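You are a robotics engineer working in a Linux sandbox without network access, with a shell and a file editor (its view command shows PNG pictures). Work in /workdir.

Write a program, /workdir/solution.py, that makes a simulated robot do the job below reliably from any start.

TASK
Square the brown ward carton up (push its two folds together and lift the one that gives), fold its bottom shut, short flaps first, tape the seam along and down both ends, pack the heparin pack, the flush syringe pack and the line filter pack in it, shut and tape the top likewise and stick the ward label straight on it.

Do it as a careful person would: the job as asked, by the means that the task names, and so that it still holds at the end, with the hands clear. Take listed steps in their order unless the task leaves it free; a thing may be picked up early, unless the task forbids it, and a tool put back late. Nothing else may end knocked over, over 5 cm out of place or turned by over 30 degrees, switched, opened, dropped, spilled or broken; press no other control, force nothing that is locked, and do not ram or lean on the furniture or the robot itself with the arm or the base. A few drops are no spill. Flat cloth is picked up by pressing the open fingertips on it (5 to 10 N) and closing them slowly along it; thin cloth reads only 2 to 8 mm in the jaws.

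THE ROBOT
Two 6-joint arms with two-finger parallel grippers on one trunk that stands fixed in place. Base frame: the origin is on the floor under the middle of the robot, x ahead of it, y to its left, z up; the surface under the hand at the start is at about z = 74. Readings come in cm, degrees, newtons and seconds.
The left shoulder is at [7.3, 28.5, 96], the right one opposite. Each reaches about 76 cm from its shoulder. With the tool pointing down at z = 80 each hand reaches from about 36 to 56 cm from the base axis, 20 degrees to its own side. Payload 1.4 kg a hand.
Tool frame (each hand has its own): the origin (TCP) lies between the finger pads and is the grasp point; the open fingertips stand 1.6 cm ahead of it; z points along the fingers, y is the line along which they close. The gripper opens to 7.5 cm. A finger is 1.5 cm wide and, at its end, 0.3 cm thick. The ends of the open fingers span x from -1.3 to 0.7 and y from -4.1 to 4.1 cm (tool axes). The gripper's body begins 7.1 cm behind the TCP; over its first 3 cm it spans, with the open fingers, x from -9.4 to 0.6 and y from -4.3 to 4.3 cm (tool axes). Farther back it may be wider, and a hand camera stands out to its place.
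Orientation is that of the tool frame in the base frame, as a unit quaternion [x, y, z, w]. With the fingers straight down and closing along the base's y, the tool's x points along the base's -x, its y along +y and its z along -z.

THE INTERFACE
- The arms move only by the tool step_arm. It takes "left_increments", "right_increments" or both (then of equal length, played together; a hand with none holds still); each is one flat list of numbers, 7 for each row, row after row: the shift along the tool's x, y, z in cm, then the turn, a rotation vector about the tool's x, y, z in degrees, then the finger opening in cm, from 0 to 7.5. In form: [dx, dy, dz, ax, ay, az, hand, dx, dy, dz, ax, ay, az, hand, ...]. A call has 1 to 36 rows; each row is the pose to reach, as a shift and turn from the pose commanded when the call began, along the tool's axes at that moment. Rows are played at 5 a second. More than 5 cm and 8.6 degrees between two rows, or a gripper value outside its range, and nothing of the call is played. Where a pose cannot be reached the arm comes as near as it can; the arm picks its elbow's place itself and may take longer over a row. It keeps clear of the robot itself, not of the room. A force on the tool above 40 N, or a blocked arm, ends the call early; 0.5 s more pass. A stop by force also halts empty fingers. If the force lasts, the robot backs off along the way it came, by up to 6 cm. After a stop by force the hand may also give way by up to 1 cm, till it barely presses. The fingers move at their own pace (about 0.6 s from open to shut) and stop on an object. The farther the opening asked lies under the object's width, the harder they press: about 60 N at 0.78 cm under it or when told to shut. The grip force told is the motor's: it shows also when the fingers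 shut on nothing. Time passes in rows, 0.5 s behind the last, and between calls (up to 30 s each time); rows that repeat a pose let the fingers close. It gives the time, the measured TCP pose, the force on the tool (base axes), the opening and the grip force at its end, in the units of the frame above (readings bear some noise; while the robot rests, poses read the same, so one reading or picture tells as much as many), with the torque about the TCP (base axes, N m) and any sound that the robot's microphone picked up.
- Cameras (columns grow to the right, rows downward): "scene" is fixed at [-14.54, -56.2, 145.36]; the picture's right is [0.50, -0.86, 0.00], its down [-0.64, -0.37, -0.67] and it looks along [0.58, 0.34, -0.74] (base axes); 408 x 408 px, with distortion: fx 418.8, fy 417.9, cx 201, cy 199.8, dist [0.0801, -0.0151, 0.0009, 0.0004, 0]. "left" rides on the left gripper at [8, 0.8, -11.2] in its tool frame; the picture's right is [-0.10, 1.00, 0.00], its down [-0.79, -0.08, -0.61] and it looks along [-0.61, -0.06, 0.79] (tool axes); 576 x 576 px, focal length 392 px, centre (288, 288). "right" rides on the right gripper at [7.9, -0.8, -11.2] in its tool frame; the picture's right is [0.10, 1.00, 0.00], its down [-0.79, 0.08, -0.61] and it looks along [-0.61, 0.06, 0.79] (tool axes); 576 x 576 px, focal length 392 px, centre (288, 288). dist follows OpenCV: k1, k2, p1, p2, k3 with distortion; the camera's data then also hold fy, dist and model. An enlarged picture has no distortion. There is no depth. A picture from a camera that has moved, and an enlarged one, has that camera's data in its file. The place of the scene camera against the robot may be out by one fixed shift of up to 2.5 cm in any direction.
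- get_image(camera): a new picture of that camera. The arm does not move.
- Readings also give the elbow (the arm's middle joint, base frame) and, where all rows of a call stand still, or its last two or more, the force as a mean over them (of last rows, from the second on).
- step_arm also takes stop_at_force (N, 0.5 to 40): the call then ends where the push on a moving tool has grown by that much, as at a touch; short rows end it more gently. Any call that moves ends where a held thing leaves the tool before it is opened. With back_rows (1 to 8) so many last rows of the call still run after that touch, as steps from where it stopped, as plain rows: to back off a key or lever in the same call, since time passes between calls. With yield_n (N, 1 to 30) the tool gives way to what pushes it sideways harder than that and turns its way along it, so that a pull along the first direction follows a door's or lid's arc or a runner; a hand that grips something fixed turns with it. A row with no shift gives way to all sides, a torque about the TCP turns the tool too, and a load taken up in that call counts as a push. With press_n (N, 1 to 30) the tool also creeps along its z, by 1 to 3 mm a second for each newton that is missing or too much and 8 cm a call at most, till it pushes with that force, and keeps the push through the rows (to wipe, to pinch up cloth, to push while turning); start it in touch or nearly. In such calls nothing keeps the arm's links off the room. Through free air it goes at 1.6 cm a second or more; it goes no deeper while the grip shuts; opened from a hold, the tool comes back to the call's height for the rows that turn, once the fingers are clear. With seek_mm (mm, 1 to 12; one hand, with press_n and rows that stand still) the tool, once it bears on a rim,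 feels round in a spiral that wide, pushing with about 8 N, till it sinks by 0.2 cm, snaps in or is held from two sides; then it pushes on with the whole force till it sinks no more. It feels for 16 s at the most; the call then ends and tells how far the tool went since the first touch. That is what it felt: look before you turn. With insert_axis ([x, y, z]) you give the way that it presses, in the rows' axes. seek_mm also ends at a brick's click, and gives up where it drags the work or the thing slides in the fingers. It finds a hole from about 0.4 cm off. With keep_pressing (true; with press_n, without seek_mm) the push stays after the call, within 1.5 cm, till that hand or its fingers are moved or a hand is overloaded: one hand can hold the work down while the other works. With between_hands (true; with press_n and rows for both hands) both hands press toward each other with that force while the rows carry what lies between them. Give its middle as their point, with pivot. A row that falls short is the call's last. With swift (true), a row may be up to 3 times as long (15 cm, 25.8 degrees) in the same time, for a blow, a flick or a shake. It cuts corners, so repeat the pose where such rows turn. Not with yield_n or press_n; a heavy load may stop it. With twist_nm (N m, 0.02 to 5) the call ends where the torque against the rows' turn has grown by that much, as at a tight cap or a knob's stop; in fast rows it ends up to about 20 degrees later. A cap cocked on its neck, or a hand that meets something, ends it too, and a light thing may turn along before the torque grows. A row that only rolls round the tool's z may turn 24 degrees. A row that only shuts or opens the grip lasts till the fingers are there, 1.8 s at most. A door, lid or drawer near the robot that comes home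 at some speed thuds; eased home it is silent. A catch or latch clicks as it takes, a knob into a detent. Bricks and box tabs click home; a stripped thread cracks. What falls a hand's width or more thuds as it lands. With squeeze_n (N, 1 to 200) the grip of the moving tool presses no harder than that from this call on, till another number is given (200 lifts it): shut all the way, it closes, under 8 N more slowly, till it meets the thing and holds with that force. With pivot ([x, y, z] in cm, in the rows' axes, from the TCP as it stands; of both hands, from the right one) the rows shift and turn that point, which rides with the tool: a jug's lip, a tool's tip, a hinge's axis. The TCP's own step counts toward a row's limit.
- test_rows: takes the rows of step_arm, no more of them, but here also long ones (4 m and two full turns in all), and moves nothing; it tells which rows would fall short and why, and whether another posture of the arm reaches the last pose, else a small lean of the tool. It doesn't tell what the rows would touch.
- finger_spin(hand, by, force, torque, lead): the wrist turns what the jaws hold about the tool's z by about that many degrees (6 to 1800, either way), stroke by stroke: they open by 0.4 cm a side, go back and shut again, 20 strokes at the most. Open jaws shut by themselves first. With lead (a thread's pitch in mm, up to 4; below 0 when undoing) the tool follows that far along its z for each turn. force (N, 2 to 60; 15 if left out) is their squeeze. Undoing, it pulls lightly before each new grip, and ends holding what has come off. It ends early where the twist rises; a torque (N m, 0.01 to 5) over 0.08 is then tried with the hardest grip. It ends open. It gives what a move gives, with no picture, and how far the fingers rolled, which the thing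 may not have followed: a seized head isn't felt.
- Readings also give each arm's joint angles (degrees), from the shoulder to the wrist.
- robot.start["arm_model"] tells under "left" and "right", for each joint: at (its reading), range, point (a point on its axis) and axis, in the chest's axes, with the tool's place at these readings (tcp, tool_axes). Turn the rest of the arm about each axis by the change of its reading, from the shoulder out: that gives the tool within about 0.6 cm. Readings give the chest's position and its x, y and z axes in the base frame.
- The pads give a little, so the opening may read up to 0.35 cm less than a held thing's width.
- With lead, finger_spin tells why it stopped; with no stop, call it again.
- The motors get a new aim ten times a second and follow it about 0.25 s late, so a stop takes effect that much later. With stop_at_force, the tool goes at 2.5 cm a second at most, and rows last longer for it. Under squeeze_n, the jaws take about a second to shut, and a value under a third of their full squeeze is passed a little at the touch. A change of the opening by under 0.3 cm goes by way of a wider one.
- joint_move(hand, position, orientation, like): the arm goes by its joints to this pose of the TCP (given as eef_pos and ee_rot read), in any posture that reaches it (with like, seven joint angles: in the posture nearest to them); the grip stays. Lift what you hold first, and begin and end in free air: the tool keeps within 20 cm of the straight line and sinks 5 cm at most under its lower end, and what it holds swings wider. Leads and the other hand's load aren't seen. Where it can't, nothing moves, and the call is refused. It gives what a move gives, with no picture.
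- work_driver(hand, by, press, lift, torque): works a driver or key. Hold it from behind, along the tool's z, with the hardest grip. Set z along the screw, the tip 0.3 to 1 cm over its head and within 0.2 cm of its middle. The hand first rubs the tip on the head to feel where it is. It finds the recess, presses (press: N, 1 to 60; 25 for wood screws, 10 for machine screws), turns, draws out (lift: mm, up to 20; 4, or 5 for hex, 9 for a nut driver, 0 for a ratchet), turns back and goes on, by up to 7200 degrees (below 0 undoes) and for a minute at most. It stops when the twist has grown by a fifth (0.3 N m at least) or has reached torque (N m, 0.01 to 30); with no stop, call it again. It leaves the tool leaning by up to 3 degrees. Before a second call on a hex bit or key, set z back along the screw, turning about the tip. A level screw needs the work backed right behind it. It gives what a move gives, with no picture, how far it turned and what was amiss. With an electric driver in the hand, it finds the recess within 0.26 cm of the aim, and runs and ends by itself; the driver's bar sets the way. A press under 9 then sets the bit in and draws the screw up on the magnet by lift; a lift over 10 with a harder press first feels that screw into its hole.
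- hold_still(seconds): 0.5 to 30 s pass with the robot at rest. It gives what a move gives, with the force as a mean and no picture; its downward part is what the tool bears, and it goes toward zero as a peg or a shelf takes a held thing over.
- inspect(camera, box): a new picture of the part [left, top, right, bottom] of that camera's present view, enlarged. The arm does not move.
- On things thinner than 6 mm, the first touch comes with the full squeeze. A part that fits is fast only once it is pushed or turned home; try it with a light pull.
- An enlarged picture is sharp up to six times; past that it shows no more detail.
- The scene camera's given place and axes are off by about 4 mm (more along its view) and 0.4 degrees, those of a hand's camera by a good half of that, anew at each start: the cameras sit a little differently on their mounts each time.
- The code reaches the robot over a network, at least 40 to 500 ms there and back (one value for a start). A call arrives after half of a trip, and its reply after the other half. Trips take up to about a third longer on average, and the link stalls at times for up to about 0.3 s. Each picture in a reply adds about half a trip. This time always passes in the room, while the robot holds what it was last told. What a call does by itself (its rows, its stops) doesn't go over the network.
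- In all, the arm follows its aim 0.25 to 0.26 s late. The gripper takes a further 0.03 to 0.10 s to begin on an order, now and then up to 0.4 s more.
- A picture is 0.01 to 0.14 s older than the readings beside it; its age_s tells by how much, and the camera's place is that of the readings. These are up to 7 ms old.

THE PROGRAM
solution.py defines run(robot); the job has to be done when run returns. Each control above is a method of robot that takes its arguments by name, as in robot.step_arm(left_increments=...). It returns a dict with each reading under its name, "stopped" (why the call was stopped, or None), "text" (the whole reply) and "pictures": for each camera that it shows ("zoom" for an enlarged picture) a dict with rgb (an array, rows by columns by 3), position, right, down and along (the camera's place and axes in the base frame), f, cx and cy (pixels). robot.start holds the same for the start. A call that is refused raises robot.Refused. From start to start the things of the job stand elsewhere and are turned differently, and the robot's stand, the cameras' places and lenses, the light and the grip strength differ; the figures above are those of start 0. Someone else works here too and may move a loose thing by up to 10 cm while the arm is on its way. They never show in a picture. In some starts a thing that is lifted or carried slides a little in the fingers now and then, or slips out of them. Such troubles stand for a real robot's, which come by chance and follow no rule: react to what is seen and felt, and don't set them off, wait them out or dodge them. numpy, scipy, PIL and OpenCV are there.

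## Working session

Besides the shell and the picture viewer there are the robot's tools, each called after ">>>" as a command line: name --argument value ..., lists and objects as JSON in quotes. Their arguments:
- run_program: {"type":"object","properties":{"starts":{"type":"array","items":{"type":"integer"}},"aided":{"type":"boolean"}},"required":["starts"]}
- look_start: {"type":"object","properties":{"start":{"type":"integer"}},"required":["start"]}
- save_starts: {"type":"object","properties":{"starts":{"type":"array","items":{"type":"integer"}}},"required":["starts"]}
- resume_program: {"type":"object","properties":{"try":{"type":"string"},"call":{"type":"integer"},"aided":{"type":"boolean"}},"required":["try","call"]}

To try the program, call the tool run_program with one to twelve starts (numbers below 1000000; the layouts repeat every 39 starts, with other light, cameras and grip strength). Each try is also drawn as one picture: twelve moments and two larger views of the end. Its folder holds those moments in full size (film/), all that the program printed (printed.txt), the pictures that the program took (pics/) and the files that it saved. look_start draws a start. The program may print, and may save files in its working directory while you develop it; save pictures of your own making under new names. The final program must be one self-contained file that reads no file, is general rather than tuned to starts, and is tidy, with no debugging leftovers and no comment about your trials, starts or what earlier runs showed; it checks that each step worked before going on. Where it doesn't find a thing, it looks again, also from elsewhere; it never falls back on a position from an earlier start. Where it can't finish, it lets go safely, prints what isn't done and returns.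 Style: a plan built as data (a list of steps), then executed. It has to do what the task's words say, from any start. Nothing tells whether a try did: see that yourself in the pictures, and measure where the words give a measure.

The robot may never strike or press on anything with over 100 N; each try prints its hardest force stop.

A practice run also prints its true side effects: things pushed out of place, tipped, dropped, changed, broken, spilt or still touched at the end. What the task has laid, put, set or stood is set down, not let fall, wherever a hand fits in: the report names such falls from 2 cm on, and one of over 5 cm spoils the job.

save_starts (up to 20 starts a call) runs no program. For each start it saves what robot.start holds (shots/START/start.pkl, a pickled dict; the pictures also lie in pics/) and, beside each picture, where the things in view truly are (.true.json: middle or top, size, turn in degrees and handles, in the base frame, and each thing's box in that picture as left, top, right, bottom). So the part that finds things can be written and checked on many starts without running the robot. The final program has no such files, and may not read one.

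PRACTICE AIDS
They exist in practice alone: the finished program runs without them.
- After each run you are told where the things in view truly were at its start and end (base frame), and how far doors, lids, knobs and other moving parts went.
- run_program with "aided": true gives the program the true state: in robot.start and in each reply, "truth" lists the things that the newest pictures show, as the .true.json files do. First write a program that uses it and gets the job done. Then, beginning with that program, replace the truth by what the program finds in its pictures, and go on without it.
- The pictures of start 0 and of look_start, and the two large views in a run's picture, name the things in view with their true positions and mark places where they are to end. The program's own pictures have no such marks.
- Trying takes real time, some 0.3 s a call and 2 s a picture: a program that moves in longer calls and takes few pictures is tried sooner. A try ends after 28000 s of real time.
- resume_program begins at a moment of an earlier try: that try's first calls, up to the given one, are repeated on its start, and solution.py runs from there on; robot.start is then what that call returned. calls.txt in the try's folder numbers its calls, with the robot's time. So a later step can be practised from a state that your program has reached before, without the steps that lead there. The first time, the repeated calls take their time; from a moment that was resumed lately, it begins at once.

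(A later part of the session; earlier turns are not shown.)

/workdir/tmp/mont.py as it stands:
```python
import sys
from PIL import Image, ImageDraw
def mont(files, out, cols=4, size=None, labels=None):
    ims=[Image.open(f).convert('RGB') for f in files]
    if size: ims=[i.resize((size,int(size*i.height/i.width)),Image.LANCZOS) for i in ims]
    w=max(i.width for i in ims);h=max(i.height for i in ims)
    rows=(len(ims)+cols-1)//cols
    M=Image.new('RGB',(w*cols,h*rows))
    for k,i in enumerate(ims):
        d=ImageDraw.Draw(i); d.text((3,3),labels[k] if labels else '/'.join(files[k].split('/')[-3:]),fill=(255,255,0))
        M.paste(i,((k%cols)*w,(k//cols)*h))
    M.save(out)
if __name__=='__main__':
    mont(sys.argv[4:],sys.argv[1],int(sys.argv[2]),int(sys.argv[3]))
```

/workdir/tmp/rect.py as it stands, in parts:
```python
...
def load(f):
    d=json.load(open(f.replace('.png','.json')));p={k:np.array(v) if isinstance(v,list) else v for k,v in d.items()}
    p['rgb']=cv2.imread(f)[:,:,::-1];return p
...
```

View /workdir/start0/pics/000_scene.png

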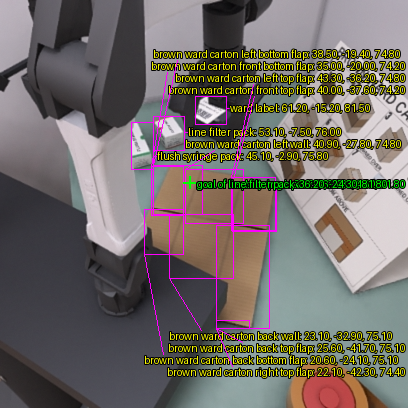

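```bash
cd /workdir && ls runs | tr '\n' ' '; echo; for f in e2 e3 e4 e5 e6; do echo "#### $f"; cat dev/$f.py; done | cut -c1-220
```

```text
003_start17 004_start2 005_start2 006_start19 007_start19 008_start9 009_start9 010_start9 011_start9 012_start17 013_start17 014_start17 015_start17 016_start9 017_start9 018_start22 019_start22 020_start22 021_start22 022_start22 023_start22 024_start22 025_start22 026_start22 027_start22 028_start22 029_start22 030_start22 031_start22 032_start22 033_start22 034_start22 035_start22 036_start22 037_start22 038_start22 039_start22 040_start22 041_start22 042_start22 043_start22 044_start22 045_start22 046_start22 047_start22 048_start22 049_start22 050_start13 050_start27 050_start4 
#### e2
def run(robot):
    b=Bot(robot)
    P=np.array([42,5,92.])
    m,p,R=view_pose('right',P+[0,0,8],az(80,-5),38,px=(288,120),zmin=88); print(m,p)
    b.jmove('left',P,frame(-Z,y=az(80)))
    b.jmove('right',p,R)
    b.zoom('right',(138,0,438,300))
    b.move('left',R=frame(-Z,y=az(-10)))
    b.zoom('right',(138,0,438,300))
    b.move('left',g=0,nmin=4)
    b.zoom('right',(138,0,438,300))
    b.move('left',R=frame(-Z,y=az(35)))
    b.zoom('right',(138,0,438,300))
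    b.move('left',R=frame(-Z,y=az(-100)))
    b.zoom('right',(138,0,438,300))
    b.move('left',g=7.5,nmin=4)
    b.zoom('right',(138,0,438,300))
    b.show('left');b.show('right')
#### e3
import pickle
def run(robot):
    b=Bot(robot); T=b.truth
    def geo():
        C=np.array(T['brown ward carton']['centre']); C[2]=74; u=az(T['brown ward carton']['yaw']+180)
        return C+u*11, C-u*26, C-u*11, u
    far,near,hinge,u=geo()
    zl=unit(az(-65,-45)); Rl=frame(zl,x=az(-155)); print(ik('left',far,Rl))
    zr=unit(u*.6-Z*.8); Rr=best_frame('right',near,zr,u)
    Rs={'left':Rl,'right':Rr}
    TP={'left':np.array([.6,0,1.6]),'right':TIP}
    def to(n=3,**kw):
        b.play({h:b.line(h,*loaded(h,P-Rs[h]@TP[h],Rs[h],F,TP[h]),v=1,nmin=n) for h,(P,F) in kw.items()})
    tip=lambda h: b.pose(h)[0]+b.pose(h)[1]@TP[h]
    O=np.zeros(3)
    b.play({'left':b.jline('left',far+u*1.7+Z*12-Rl@TIP,Rl,0),'right':b.jline('right',near-u*2+Z*18-Rr@TIP,Rr,0)})
    to(left=(far+u*1.7+Z*2,O),right=(near-u*2+Z*2,O))
    to(left=(far+u*1.7,-Z*3),right=(near-u*2,-Z*3))
    zl,zr=tip('left')[2]-74,tip('right')[2]-74;print(zl,zr);b.show('left');b.show('right')
    for hl,hr in ((.1,.5),(.25,.7),(.0,.6)):
        to(left=(far+u*1.5+Z*(zl+1.5),O),right=(near-u*1.5+Z*(zr+2),O))
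        cl,cr=hl+.2,hr+.2
        for k in range(4):
            to(left=(far+u*1.+Z*(zl+cl),O),right=(near-u*1.3+Z*(zr+cr),O))
            el,er=tip('left')[2]-74-zl-hl,tip('right')[2]-74-zr-hr
            cl-=max(0,el)*.8;cr-=max(0,er)*.8
        print('tips',tip('left')-far,tip('right')-near)
        for F in (3,10,20,30):
            to(left=(far+u*.3+Z*(zl+cl+.1),-u*F),right=(near-u*.6+Z*(zr+cr+.1),u*F))
            print(hr,F,'tips',tip('left')-far,tip('right')-near,b.force('left'),b.force('right'));b.state()
            if T['left wall']['now']>4: break
        b.zoom('right',(238,160,338,260));b.zoom('left',(238,180,338,280))
        if T['left wall']['now']>4: break
        to(right=(near-u*.3+Z*(zr+hr+2),u*30));b.state('lift')
        if T['left wall']['now']>4: break
        to(right=(near-u*.3+Z*(zr+hr),u*10))
        to(left=(far+u*1.5+Z*(zl+.2),O),right=(near-u*1.5+Z*(zr+hr),O))
        far,near,hinge,u=geo()
    pickle.dump(b.log,open('log.pkl','wb'))
#### e4
def run(robot):
    b=Bot(robot); T=b.truth
    def geo():
        C=np.array(T['brown ward carton']['centre']); C[2]=74; u=az(T['brown ward carton']['yaw']+180)
        return C+u*11, C-u*26, C-u*11, u
    far,near,hinge,u=geo()
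    O=np.zeros(3)
    shift_pack(b,'left','heparin pack',(39,37),100)
    P=(far+near)/2; R=best_frame('right',P,-Z,u)
    b.play({'right':b.jline('right',P+Z*6,R,7.5)})
    b.move('right',*loaded('right',P+Z*2.6,R,-Z*8),v=1)
    Q=np.array([38,1,74.]); R2=rot(Z,90-T['brown ward carton']['yaw']-180)@R
    b.move('right',*loaded('right',Q+Z*2.6,R2,-Z*8+unit(Q-P)*3),v=1,w=3); b.show('right')
    b.move('right',Q+Z*12,R2); b.pic('right'); b.state('dragged')
    far,near,hinge,u=geo()
    zl=az(-80,-48); Rl=best_frame('left',far,zl,Z); 
    zr=az(80,-48); Rr=best_frame('right',near,zr,Z)
    Rs={'left':Rl,'right':Rr}; W={'left':0,'right':.6}
    def TP(h): return TIP+np.array([.3,np.sign(Rs[h][2,1])*(W[h]/2+.3),0])
    def to(n=3,**kw):
        b.play({h:b.line(h,*loaded(h,P-Rs[h]@TP(h),Rs[h],F,TP(h)),g=W[h],v=1,nmin=n) for h,(P,F) in kw.items()})
    tip=lambda h: b.pose(h)[0]+b.pose(h)[1]@TP(h)
    b.play({'left':b.jline('left',far+u*2+Z*14-Rl@TIP,Rl,0),'right':b.jline('right',near-u*2+Z*14-Rr@TIP,Rr,0)})
    for wl,wr in ((0,.7),(0,.35),(0,1.05),(.3,.7),(.3,1.05)):
        W.update(left=wl,right=wr); hl,hr=(wl+.6)*.67,(wr+.6)*.67
        to(left=(far+u*2+Z*2,O),right=(near-u*2+Z*2.5,O))
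        to(left=(far+u*1.5+Z*(hl-.1),-Z*2),right=(near-u*1.5+Z*(hr-.1),-Z*2))
        print('tips',wl,wr,tip('left')-far,tip('right')-near)
        if tip('left')[2]>75.3: return
        for F in (5,15,28):
            to(left=(far+Z*(hl-.1),-u*F-Z*2),right=(near+Z*(hr-.1),u*F-Z*2))
            print(F,'tips',tip('left')-far,tip('right')-near,b.force('left'),b.force('right'),T['left wall']['now'])
            if F==15: b.zoom('right',(238,170,338,270));b.zoom('left',(238,170,338,270))
            if T['left wall']['now']>4: break
        
        if T['left wall']['now']>4: break
        to(right=(near+Z*(hr+1.5),u*28));print('lift',T['left wall']['now'],T['brown ward carton']['tilt'])
        if T['left wall']['now']>4: break
        to(right=(near+Z*hr,u*10))
        to(left=(far+u*2+Z*hl,O),right=(near-u*2+Z*hr,O))
        far,near,hinge,u=geo()
    b.state()
#### e5
def run(robot):
    b=Bot(robot); T=b.truth; b.pic('right')
    def geo():
        C=np.array(T['brown ward carton']['centre']); C[2]=74; u=az(T['brown ward carton']['yaw']+180)
        return C+u*11, C-u*26, C-u*11, u
    O=np.zeros(3); Rs={}
    def to(n=3,**kw):
        b.play({h:b.line(h,*loaded(h,P-Rs[h]@TIP,Rs[h],F),g=0,v=1.5,nmin=n) for h,(P,F) in kw.items()})
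    tip=lambda h: b.pose(h)[0]+b.pose(h)[1]@TIP
    ang=lambda: T['left wall']['now']
    first=True
    for kind,tl,tr,hr in (('y',25,14,0),('y',30,30,.5),('x',12,0,0),('x',25,25,.5),('y',12,5,0),('y',30,30,.25),('x',0,-10,0)):
        far,near,hinge,u=geo(); D={'left':-u,'right':u}; E={'left':far,'right':near}
        for h,t in (('left',tl),('right',tr)):
            z=D[h]*np.sin(np.radians(t))-Z*np.cos(np.radians(t))
            Rs[h]=best_frame(h,E[h],z,u) if kind=='y' else frame(z,x=D[h])
        b.play({h:b.jline(h,E[h]-D[h]*2.2+Z*8-Rs[h]@TIP,Rs[h],0) for h in SIDE})
        to(**{h:(E[h]-D[h]*2.2+Z*1,O) for h in SIDE})
        to(**{h:(E[h]-D[h]*2.2,-Z*4) for h in SIDE})
        z0={h:tip(h)[2] for h in SIDE}
        P={h:E[h]-D[h]*2.2+Z*(z0[h]-74) for h in SIDE}
        if hr: 
            to(right=(P['right']+Z*1.5,O)); P['right']+=Z*hr
        for k in range(12):
            for h in SIDE: P[h]=P[h]+D[h]*(1. if k==0 else .3)
            to(2,left=(P['left'],-Z*1.5),right=(P['right'],O if hr else -Z*1.5))
            if hr: P['right'][2]-=.7*(tip('right')[2]-z0['right']-hr)
            if min(-b.force(h)@D[h] for h in SIDE)>4.5 or ang()>4: break
        M={h:tip(h) for h in SIDE}
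        out=lambda tag: print(tag,'gap %.2f'%((tip('left')-tip('right'))@u),'z',np.array([tip(h)[2]-z0[h] for h in SIDE]),b.force('left'),b.force('right'),ang(),T['brown ward carton']['tilt'])
        out(f'{kind}{tl},{tr},{hr} k={k}')
        for F in (10,16,22):
            if ang()>4 or (tip('left')-tip('right'))@u<35: break
            to(**{h:(M[h],D[h]*F-Z*(1.5 if h=='left' else 0)) for h in SIDE})
        out(F)
        b.zoom('right',(238,170,338,270));b.zoom('left',(238,170,338,270))
        if ang()<4 and (tip('left')-tip('right'))@u>35:
            to(6,right=(M['right']+Z*2.5,u*F)); out('lift')
        if ang()>4: break
        to(**{h:(M[h],D[h]*3) for h in SIDE})
        to(**{h:(M[h]-D[h]*2+Z*1,O) for h in SIDE})
        to(**{h:(M[h]-D[h]*2+Z*8,O) for h in SIDE})
    b.state()
#### e6
def run(robot):
    b=Bot(robot); T=b.truth
    at,u,v=carton_frame(b)
    d=az(-50); R=frame(az(-50,-20),x=az(-140)); s=-np.sign(R[2,1]); A=np.array([-.3,s*3.95,1.6])
    tip=lambda: b.pose('left')[0]+b.pose('left')[1]@A
    P=at(20,12.6)-d*1.5
    b.play({'left':b.jline('left',P+Z*12-R@A,R,7.5),'right':b.jline('right',at(25,-5,25),frame(-Z,x=-X),0)})
    b.move('left',P+Z*1.2-R@A,v=2)
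    b.move('left',P-Z*.4-R@A,nmin=5); z0=tip()[2]; print('z0',z0)
    b.move('left',P+Z*1.5-R@A)
    P[2]=z0+.45; print(servo(b,'left',P,R,A,5))
    for k,x in enumerate((.7,1.3,1.9,2.6,3.4)):
        b.move('left',b.cmd['left'][0]+d*(x-(tip()-P)@d)-Z*(tip()[2]-P[2])*.5,nmin=3)
    b.pic('left');b.pic('right');print(tip()-P,b.force('left'),end='');b.state()
    for k in range(1,7):
        g=7.5*(1-k/6); b.move('left',b.cmd['left'][0]+R[:,1]*s*7.5/12*.96,g=g,nmin=2,squeeze_n=20)
    b.move('left',nmin=4);b.pic('left');b.show('left');b.state('pinched')
    p0=b.cmd['left'][0]
    for th in (8,15,25,40):
        b.move('left',p0+15*(u*(1-np.cos(np.radians(th)))+Z*(np.sin(np.radians(th))-.035)),v=1,nmin=3); b.pic('left'); print(th,b.force('left'),end='');b.state()
    b.pic('scene')
```

```bash
cd /workdir && for r in $(ls -d runs/00[2-9]* runs/01[0-2]*); do echo "## $r"; head -c 900 $r/printed.txt; done | cut -c1-200
```

```text
## runs/003_start17
## runs/004_start2
['Refused', '__class__', '__delattr__', '__dict__', '__dir__', '__doc__', '__eq__', '__firstlineno__', '__format__', '__ge__', '__getattr__', '__getattribute__', '__getstate__', '__gt__', '__hash__', 
[{'name': 'heparin pack', 'centre': [48.9, 7.8, 76.1], 'size': [10.0, 5.2, 4.2], 'yaw': 30.0, 'tilt': 0, 'foot_top_z': [74.0, 78.2]}, {'name': 'brown ward carton inside', 'top': [32.9, -17.3, 81.8], '
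view 44.32301423590655 [ 39.58 -38.88 107.8 ]
#1 t=3.5  right p [ 39.41 -38.77 107.71] lag [-0.17  0.11 -0.09] rot [0.14 0.67 0.49] F [-0.4 -0.1 -0.5] T [-0.02  0.02 -0.01] w 7.49 0.2 q [-20. -17. 110.  44.  94.  70.]
view 6.579070585610651 [ 10.52 -44.83 101.02]
#8 t=9.6  right p [ 10.63 -44.79 101.07] lag [0.11 0.04 0.05] rot [-0.16 -0.59 -0.43] F [0.6 0.2 0.5] T [-0.01 -0.03 -0.02] w 7.49 0.1 q [-46. -23. 119.  81. 108. -26.]
view 41.57117208579436 [ 19.55 -51.7   90.94]
#11 t=12.6  right p [ 19.6  -51.57  90.94] lag [0.05 0.13 0.  ] rot [ 0.45 -0.23 -0.32] F [-1.1  0.3 -0.2] T [ 0.   -0.01  0.  ] w 7.49 0.1 q [-32.  -4. 133.  45. 116. -65.]
view 38.01853798300243 [ 21.52 -51.21  90.3 ]
#14 t=18.5  right p [ 21.57 -51.14  90.26] lag [ 0.05  0.07 -0.04] rot [0.1  0.31 0.5 ] F [ 0.4  0.2 -0.5] T [0.   0.   0.01] w 7.49 0.0 q [-46.  -5. 127.  50. 116.  77.]
view 3.45028296969393 [ 25.6  ## runs/006_start19
19.145466318904553 [ 34.59 -18.83 105.96]
#13 t=19.4  left p [41.97  4.91 92.05] lag [-0.03 -0.09  0.05] rot [-0.  -0.  32.5] F [-0.75  0.48 -0.27] T [0.   0.01 0.03] w 7.49 0.1 q [  40.   33.   75.   72.   90. -118.]
#13 t=19.4  right p [ 34.64 -18.85 105.82] lag [ 0.05 -0.02 -0.14] rot [-0.13  0.26 -0.15] F [-0.03  0.23  0.22] T [ 0.01  0.05 -0.03] w 7.49 0.0 q [ -6. -24. 129.  35.  21. -84.]
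## runs/007_start19
(array([41.88, 68.2 , 60.31, 11.55, 67.27, -2.56]), np.float64(46.547949251641704)) (array([-61.49,  27.6 , 138.24,  23.43,  61.46, -18.85]), np.float64(36.75924636923759)) [[-0.53  0.83  0.18]
 [ 0.53  0.5  -0.68]
 [-0.65 -0.27 -0.71]] [[-0.71  0.61  0.35]
 [ 0.71  0.61  0.35]
 [ 0.    0.5  -0.87]]
#4 t=5.7 2 left p [ 48.57 -13.58  77.13] lag [-0.01  0.03  0.2 ] rot [ 0.19 -0.08  0.36] F [-1.8 -0.3  0.1] T [0.01 0.03 0.  ] w 0.02 43.8 q [40. 66. 59. 16. 66. -4.]
#4 t=5.7 2 right p [ 19.06 -44.34  77.67] lag [-0.14 -0.06  0.28] rot [-0.27  0.35  0.21] F [0.1 0.5 1.4] T [0.   0.01 0.01] w 0.01 39.5 q [-66.  24. 136.  32.  63. -24.]
#5 t=6.7 1.5 left p [ 48.65 -13.49  76.63] lag [0.07 0.12 0.2 ] rot [0.19 0.04 0.4 ] F [-0.5 -0.2  0.4] T [0.05 0.   0.04] w 0.02 43.4 q [40. 67. 59. 15. 66. -4.]
#5 t=6.7 1.5 right p [ 19.06 -44.33  77.67] lag [-0.14 -0.05  0.78] rot [-0.27  0.35  0.21] F [0.1## runs/008_start9
#3 t=5.2 1.5 left p [ 49.68 -11.31  76.59] lag [-0.09  0.05  0.15] rot [0.33 0.32 0.37] F [-1.8  1.4  0. ] T [-0.01  0.    0.03] w 0.0 39.6 q [38. 63. 68.  8. 72.  7.]
#3 t=5.2 1.5 right p [ 29.39 -48.28  77.05] lag [-0.1  -0.08  0.16] rot [-0.16  0.08  0.23] F [0.  0.8 0.2] T [-0.01 -0.01 -0.03] w 0.03 33.9 q [-50.  40. 107.  44.  62. -23.]
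#4 t=6.2 1 left p [ 49.73 -11.34  76.22] lag [-0.04  0.02  0.28] rot [0.14 0.09 0.37] F [0.1 0.  0.5] T [0.01 0.02 0.  ] w 0.0 39.4 q [38. 63. 68.  7. 72.  7.]
#4 t=6.2 1 right p [ 29.35 -48.26  76.53] lag [-0.14 -0.06  0.14] rot [-0.08  0.14  0.23] F [0.  1.1 1.1] T [-0.04  0.    0.01] w 0.03 34.0 q [-50.  41. 107.  43.  62. -23.]
#5 t=7.3 0.5 left p [ 49.66 -11.28  75.49] lag [-0.11  0.08  0.05] rot [0.2  0.17 0.37] F [-1.3  1.   0.7] T [ 0.03 -0.01 -0.04] w 0.0 39.0 q [38. 64. 68.  6. 72.  7.]
#5 t=7.3 0.5 right p [ 29.31 -48.2   75.98] lag [-0.18## runs/009_start9
-0.10899508653095324 -0.14623771418860088
#3  l [ 49.35 -10.83  74.88] lag [ 0.07 -0.28  0.89] F [-4.4  4.7  7.4] w 0.0
#3  r [ 29.59 -48.75  75.25] lag [0.15 0.07 0.28] F [ 0.3 -1.8  4.6] w 0.03
tips [ 0.76  1.14 -0.07] [-0.64 -0.99  0.01]
0.5 3 tips [ 0.78  1.01 -0.03] [-0.69 -0.78 -0.02] [0.7 8.9 5.4] [-3.4 -5.8 -0.3]
     [44.5, -23.3, 74.4] -121.0 1 bbf=0 btf=0 bw=178 fbf=0 ftf=0 lbf=0 ltf=0 lw=2 rbf=-0 rtf=-0 rw=2
0.5 10 tips [ 0.64  0.83 -0.  ] [-0.64 -0.61  0.1 ] [ 3.1 11.   0.9] [-6.9 -9.2 -0.3]
     [44.6, -23.3, 74.4] -121.0 1 bbf=0 btf=0 bw=178 fbf=-0 ftf=0 lbf=0 ltf=0 lw=2 rbf=-0 rtf=-0 rw=2
0.5 20 tips [0.59 0.39 0.07] [-0.89 -0.16  0.17] [ 7.7 18.1  1.4] [-10.2 -15.9  -0.4]
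     [44.7, -23.3, 74.4] -122.0 1 bbf=0 btf=0 bw=178 fbf=-0 ftf=0 lbf=0 ltf=0 lw=2 rbf=-0 rtf=0 rw=2
0.5 30 tips [0.41 0.17 0.12] [-1.08  0.33  0.32] [11.5 23.2  0.5] [-15.5 -21.8  -0.6]
     [44.8, -23## runs/010_start9
(array([36.43, 70.24, 66.15,  2.31, 70.24, 68.94]), np.float64(47.75599267234391))
1.2476175961930522 -0.23932227703954823
#3  l [ 51.15 -11.72  76.35] lag [ 1.   -1.06  2.1 ] F [-1.9  1.7  8.6] w 0.0
#3  r [ 29.44 -48.83  75.05] lag [0.1  0.05 0.18] F [-0.7  1.   3.1] w 0.03
tips [0.47 0.87 1.4 ] [-0.75 -0.98  0.37]
0.5 3 tips [-0.37 -0.11  1.52] [-0.32  0.2   0.51] [ 1.9 -0.6 -0.2] [-0.2 -1.1  0.1]
     [45.0, -22.4, 74.6] -121.0 2 bbf=0 btf=0 bw=178 fbf=-0 ftf=-0 lbf=0 ltf=0 lw=2 rbf=0 rtf=0 rw=2
0.5 10 tips [-1.78 -1.31  2.35] [0.27 1.59 1.41] [0.3 0.4 0.2] [-0.6  0.8  0.1]
     [45.4, -21.6, 74.2] -121.0 0 bbf=0 btf=0 bw=178 fbf=-0 ftf=-0 lbf=0 ltf=0 lw=2 rbf=0 rtf=0 rw=2
0.5 20 tips [-3.76 -2.71  3.7 ] [1.05 3.3  3.05] [-1.1  0.5  1.2] [-0.6  0.3 -0.7]
     [45.4, -21.6, 74.2] -121.0 0 bbf=0 btf=0 bw=178 fbf=-0 ftf=-0 lbf=0 ltf=0 lw=2 rbf=0 rtf=0 rw=2
0.5 30 tips [-6.02 -3.75  4.91## runs/011_start9
#3  r [ 37.51 -34.73  76.69] lag [0.57 1.26 0.42] F [ 4.   4.2 10.5] w 7.5
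    dragged [41.4, -27.6, 74.2] -122.0 0 bbf=0 btf=0 bw=178 fbf=0 ftf=0 lbf=0 ltf=0 lw=2 rbf=-0 rtf=-0 rw=2
(array([40.88, 76.99, 49.45, 15.94, 69.76, 65.83]), np.float64(35.69439541492747)) (array([-61.16,  47.93, 108.87,  37.28,  50.01, -21.3 ]), np.float64(48.00760867274023)) [[-0.95 -0.23  0.21]
 [-0.31  0.71 -0.64]
 [ 0.   -0.67 -0.74]] [[-0.71  0.53  0.47]
 [ 0.71  0.53  0.47]
 [ 0.    0.67 -0.74]]
tips 0 0.7 [0.6  1.65 0.07] [-0.51 -0.97  1.89]
5 tips [-0.97 -0.19  0.29] [0.53 0.79 2.3 ] [-1.9  2.  -1. ] [-2.8 -4.1 18.9] 2.0
15 tips [-3.1  -1.78  1.55] [1.22 2.38 3.29] [-0.9  0.8 -0.1] [ 0.1 -1.8  6.6] 2.0
28 tips [-5.73 -3.57  3.47] [1.53 4.67 5.29] [-1.1  1.6  0. ] [-0.6  0.8  0.8] 2.0
    lift [38.9, -30.9, 74.2] -118.0 0 bbf=0 btf=0 bw=178 fbf=0 ftf=0 lbf=0 ltf=0 lw=2 rbf=-0 rtf=0 rw=2
tips 0 0.35 [ 0.4## runs/012_start17
#3  r [37.85 -1.83 76.77] lag [-0.89 -1.84  0.65] F [-1.3 -5.3 12. ] w 7.49
    dragged [36.8, 5.4, 74.2] -86.0 0 bbf=0 btf=0 bw=178 fbf=0 ftf=0 lbf=0 ltf=0 lw=2
tips 0 0.7 [-0.34 -0.08  3.16] [ 0.3  -1.68  0.7 ]
5 tips [ 0.18 -1.89  3.17] [-0.26 -0.2   0.67] [-2.2 10.1 23.3] [-0.7 -7.1  0.7] 2.0
15 tips [ 0.24 -2.41  3.09] [-0.73  1.84  2.4 ] [-0.8  3.8  9.6] [ 0.7 -0.1 -0.1] 2.0
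28 tips [-0.13 -3.3   3.76] [-1.52  3.59  4.45] [-0.3  0.7  0.2] [ 1.1 -1.6 -0.3] 2.0
    lift [36.8, 5.8, 74.2] -90.0 0 bbf=0 btf=0 bw=178 fbf=0 ftf=0 lbf=0 ltf=0 lw=2 rw=2
tips 0 0.35 [-0.39  0.23  2.45] [ 0.1  -1.73  0.44]
5 tips [ 0.34 -1.5   2.4 ] [-0.36  0.39  0.76] [-2.   3.9 15.7] [ 1.1 -0.3 -0.6] 2.0
15 tips [ 0.21 -2.15  2.59] [-0.42  1.9   2.21] [0.2 0.4 4.1] [-0.6  0.2  0.7] 2.0
28 tips [-0.7  -3.45  3.79] [-0.83  3.58  4.24] [-0.5  0.9  0.5] [-0.8  0.8  0.8] 2.0
    lift [36.9, 6.3, 74.2] -90.0 0 bhead: cannot open 'runs/003_start17/printed.txt' for reading: No such file or directory
```

```bash
cd /workdir && cat tmp/env.py tmp/last.sh; ls runs/050_start4 runs/050_start4/pics; python3 - <<'E'
import pickle,json,glob
d=pickle.load(open('runs/050_start4/data.pkl','rb'))
for k,t in list(d['truth'].items()): print(k,{a:b for a,b in t.items() if a!='name'})
print(d['views'][0]['pic'])
f=sorted(glob.glob('shots/4/pics/*right*.true.json'))[0]; j=json.load(open(f)); print(j.keys()); print(j['things'][0])
E
```

```text
import sys,pickle,os
os.chdir('/workdir')
import glob as _g
exec(''.join(open(f).read() for f in sorted(_g.glob('src/*.py'))+['dev/lab.py']))
#!/bin/bash
# usage: last.sh cols size pattern...   montage of the newest run's pictures
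cd /workdir; R=$(ls -d runs/* | sort -V | tail -1); c=$1; s=$2; shift 2; F=""
for p in "$@"; do F="$F $(ls $R/pics/$p.png 2>/dev/null | grep -v /000_)"; done
python3 tmp/mont.py tmp/m.png $c $s $F
runs/050_start4:
calls.txt
data.pkl
film
film.png
pics
printed.txt
solution.py

runs/050_start4/pics:
000_left.json
000_left.png
000_right.json
000_right.png
000_scene.json
000_scene.png
004_right.json
004_right.png
006_right.json
006_right.png
008_right.json
008_right.png
011_right.json
011_right.png
013_right.json
013_right.png
015_right.json
015_right.png
018_left.json
018_left.png
020_left.json
020_left.png
021_scene.json
021_scene.png
brown ward carton {'centre': [36.5, -16.7, 74.2], 'size': [22.0, 10.6, 0.4], 'yaw': -132.0, 'tilt': 0, 'foot_top_z': [74.0, 74.3]}
heparin pack {'centre': [41.7, 6.1, 76.1], 'size': [10.0, 5.2, 4.2], 'yaw': -56.0, 'tilt': 0, 'foot_top_z': [74.0, 78.2]}
inside {'top': [33.0, -13.5, 81.8], 'size': [20.8, 13.8], 'yaw': -132.0}
flush syringe pack {'centre': [57.6, 3.6, 75.8], 'size': [13.0, 4.6, 3.6], 'yaw': 30.0, 'tilt': 0, 'foot_top_z': [74.0, 77.6]}
line filter pack {'centre': [61.0, -12.5, 76.0], 'size': [7.5, 5.0, 4.0], 'yaw': -48.0, 'tilt': 0, 'foot_top_z': [74.0, 78.0]}
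ward label {'centre': [69.7, -1.9, 81.5], 'size': [7.6, 11.4, 0.0], 'yaw': -142.0, 'tilt': 0, 'foot_top_z': [81.4, 81.6]}
left wall {'centre': [38.9, -14.1, 74.8], 'moves': 'turns', 'axis': [-0.74, 0.67, 0.0], 'pivot': [33.9, -19.6, 74.9], 'now': 2.0, 'shut_open': [90.0, 0.0]}
back wall {'centre': [26.5, -27.8, 75.1], 'moves': 'turns', 'axis': [-0.74, 0.67, 0.0], 'pivot': [19.1, -35.9, 74.9], 'now': 178.0, 'shut_open': [90.0, 0.0]}
front top flap {'centre': [43.3, -22.8, 74.2], 'handles': [[45.5, -24.8, 74.2]], 'moves': 'turns', 'axis': [-0.67, -0.74, 0.0], 'pivot': [40.5, -20.2, 74.2], 'now': 0.0, 'shut_open': [90.0, 0.0]}
left top flap {'centre': [45.4, -19.9, 74.8], 'handles': [[47.6, -21.9, 74.8]], 'moves': 'turns', 'axis': [0.67, 0.74, -0.03], 'pivot': [42.5, -17.4, 74.8], 'now': 0.0, 'shut_open': [90.0, 0.0]}
front bottom flap {'centre': [29.8, -10.5, 74.2], 'handles': [[30.0, -5.9, 74.2]], 'moves': 'turns', 'axis': [0.67, 0.74, 0.0], 'pivot': [32.6, -13.1, 74.2], 'now': 0.0, 'shut_open': [90.0, 0.0]}
left bottom flap {'centre': [32.4, -8.2, 74.8], 'handles': [[28.6, -8.0, 74.9]], 'moves': 'turns', 'axis': [-0.67, -0.74, 0.03], 'pivot': [35.2, -10.7, 74.8], 'now': 0.0, 'shut_open': [90.0, 0.0]}
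back top flap {'centre': [33.2, -33.9, 75.1], 'handles': [[35.4, -35.9, 75.1]], 'moves': 'turns', 'axis': [0.67, 0.74, 0.0], 'pivot': [30.4, -31.3, 75.1], 'now': 0.0, 'shut_open': [90.0, 0.0]}
back bottom flap {'centre': [19.7, -21.6, 75.1], 'handles': [[15.1, -22.3, 75.1]], 'moves': 'turns', 'axis': [-0.67, -0.74, 0.0], 'pivot': [22.5, -24.2, 75.1], 'now': 0.0, 'shut_open': [90.0, 0.0]}
carton leaflet {'centre': [60.8, -38.6, 87.3], 'size': [42.0, 19.3, 26.5], 'yaw': -133.0, 'tilt': 0, 'foot_top_z': [74.0, 100.5]}
red tape gun {'centre': [13.4, -49.9, 76.9], 'size': [30.7, 12.5, 5.8], 'yaw': -58.0, 'tilt': 0, 'foot_top_z': [74.0, 79.8], 'handles': [[6.9, -42.8, 76.9]]}
red band vial {'centre': [-10.8, -50.0, 77.5], 'size': [4.2, 4.2, 6.9], 'yaw': -145.0, 'tilt': 0, 'foot_top_z': [74.0, 80.9]}
yellow band vial {'centre': [-5.3, -55.5, 77.5], 'size': [4.2, 4.2, 6.9], 'yaw': -105.0, 'tilt': 0, 'foot_top_z': [74.0, 80.9]}
blue band vial {'centre': [0.2, -61.0, 77.5], 'size': [4.2, 4.2, 6.9], 'yaw': -165.0, 'tilt': 0, 'foot_top_z': [74.0, 80.9]}
green band vial {'centre': [5.7, -66.5, 77.5], 'size': [4.2, 4.2, 6.9], 'yaw': -125.0, 'tilt': 0, 'foot_top_z': [74.0, 80.9]}
green vial adapter {'centre': [-17.9, -57.8, 75.7], 'size': [2.9, 2.9, 3.4], 'yaw': 45.0, 'tilt': 0, 'foot_top_z': [74.0, 77.4]}
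blue vial adapter {'centre': [-22.9, -62.7, 75.7], 'size': [2.9, 2.9, 3.4], 'yaw': 45.0, 'tilt': 0, 'foot_top_z': [74.0, 77.4]}
yellow vial adapter {'centre': [-27.4, -68.1, 75.7], 'size': [2.9, 2.9, 3.4], 'yaw': 45.0, 'tilt': 0, 'foot_top_z': [74.0, 77.4]}
neck plate {'centre': [-8.7, -81.8, 74.6], 'size': [28.2, 5.1, 1.3], 'yaw': -134.0, 'tilt': 0, 'foot_top_z': [74.0, 75.3]}
right top flap {'centre': [30.6, -36.2, 74.4], 'handles': [[32.8, -38.2, 74.4]], 'moves': 'turns', 'axis': [-0.67, -0.74, 0.03], 'pivot': [27.7, -33.7, 74.4], 'now': -0.0, 'shut_open': [90.0, 0.0]}
right wall {'centre': [24.1, -30.4, 74.4], 'moves': 'turns', 'axis': [-0.74, 0.67, 0.0], 'pivot': [29.1, -24.8, 74.3], 'now': 2.0, 'shut_open': [90.0, 0.0]}
{'position': array([  0.66, -42.63, 110.87]), 'right': array([ 0.9685, -0.2489, -0.0036]), 'down': array([-0.189 , -0.7445,  0.6404]), 'along': array([-0.1621, -0.6196, -0.768 ]), 'f': 391.8, 'cx': 288.0, 'cy': 288.0, 'age_s': 0.045}
dict_keys(['time_s', 'things'])
{'name': 'brown ward carton', 'centre': [36.5, -16.7, 74.2], 'size': [22.0, 10.6, 0.4], 'yaw': -132.0, 'tilt': 0, 'foot_top_z': [74.0, 74.3]}
```

```bash
cd /workdir && python3 tmp/mont.py tmp/m2.png 3 400 $(ls runs/050_start4/pics/*.png | tail -9)
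```

```text
(no output)
```

View /workdir/tmp/m2.png

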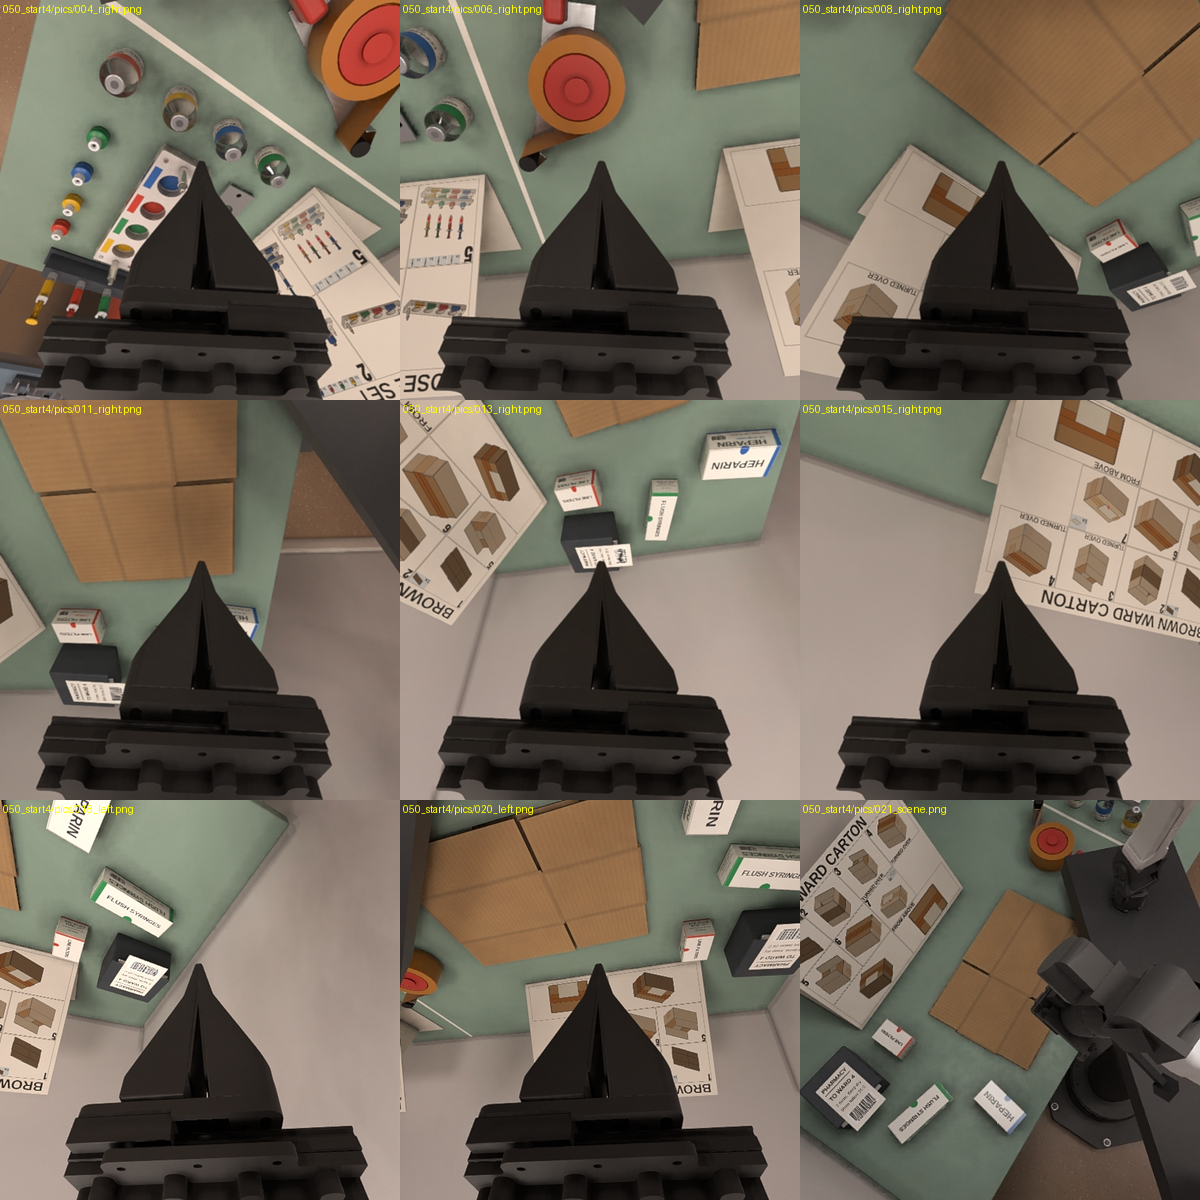

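View /workdir/tmp/m.png

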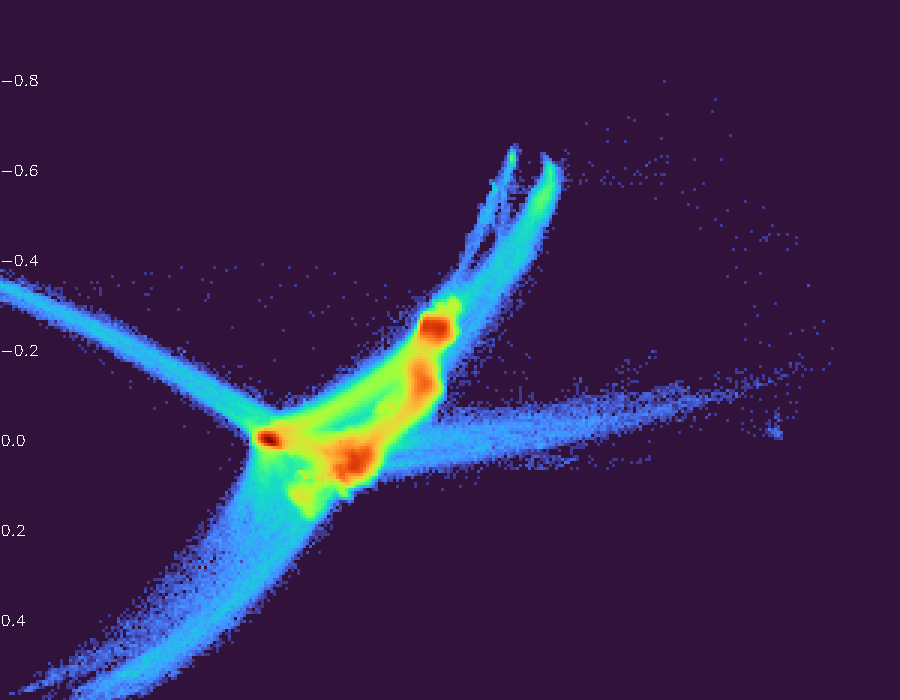

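```bash
cd /workdir && python3 tmp/mont.py tmp/m2.png 3 400 $(ls runs/050_start13/pics/*.png | tail -9); ls runs/046_start22/pics | tail -20 | tr '\n' ' '
```

```text
321_zoom.json 321_zoom.png 324_zoom.json 324_zoom.png 328_zoom.json 328_zoom.png 331_left.json 331_left.png 337_scene.json 337_scene.png 338_left.json 338_left.png 339_right.json 339_right.png 343_scene.json 343_scene.png 344_left.json 344_left.png 345_right.json 345_right.png 
```

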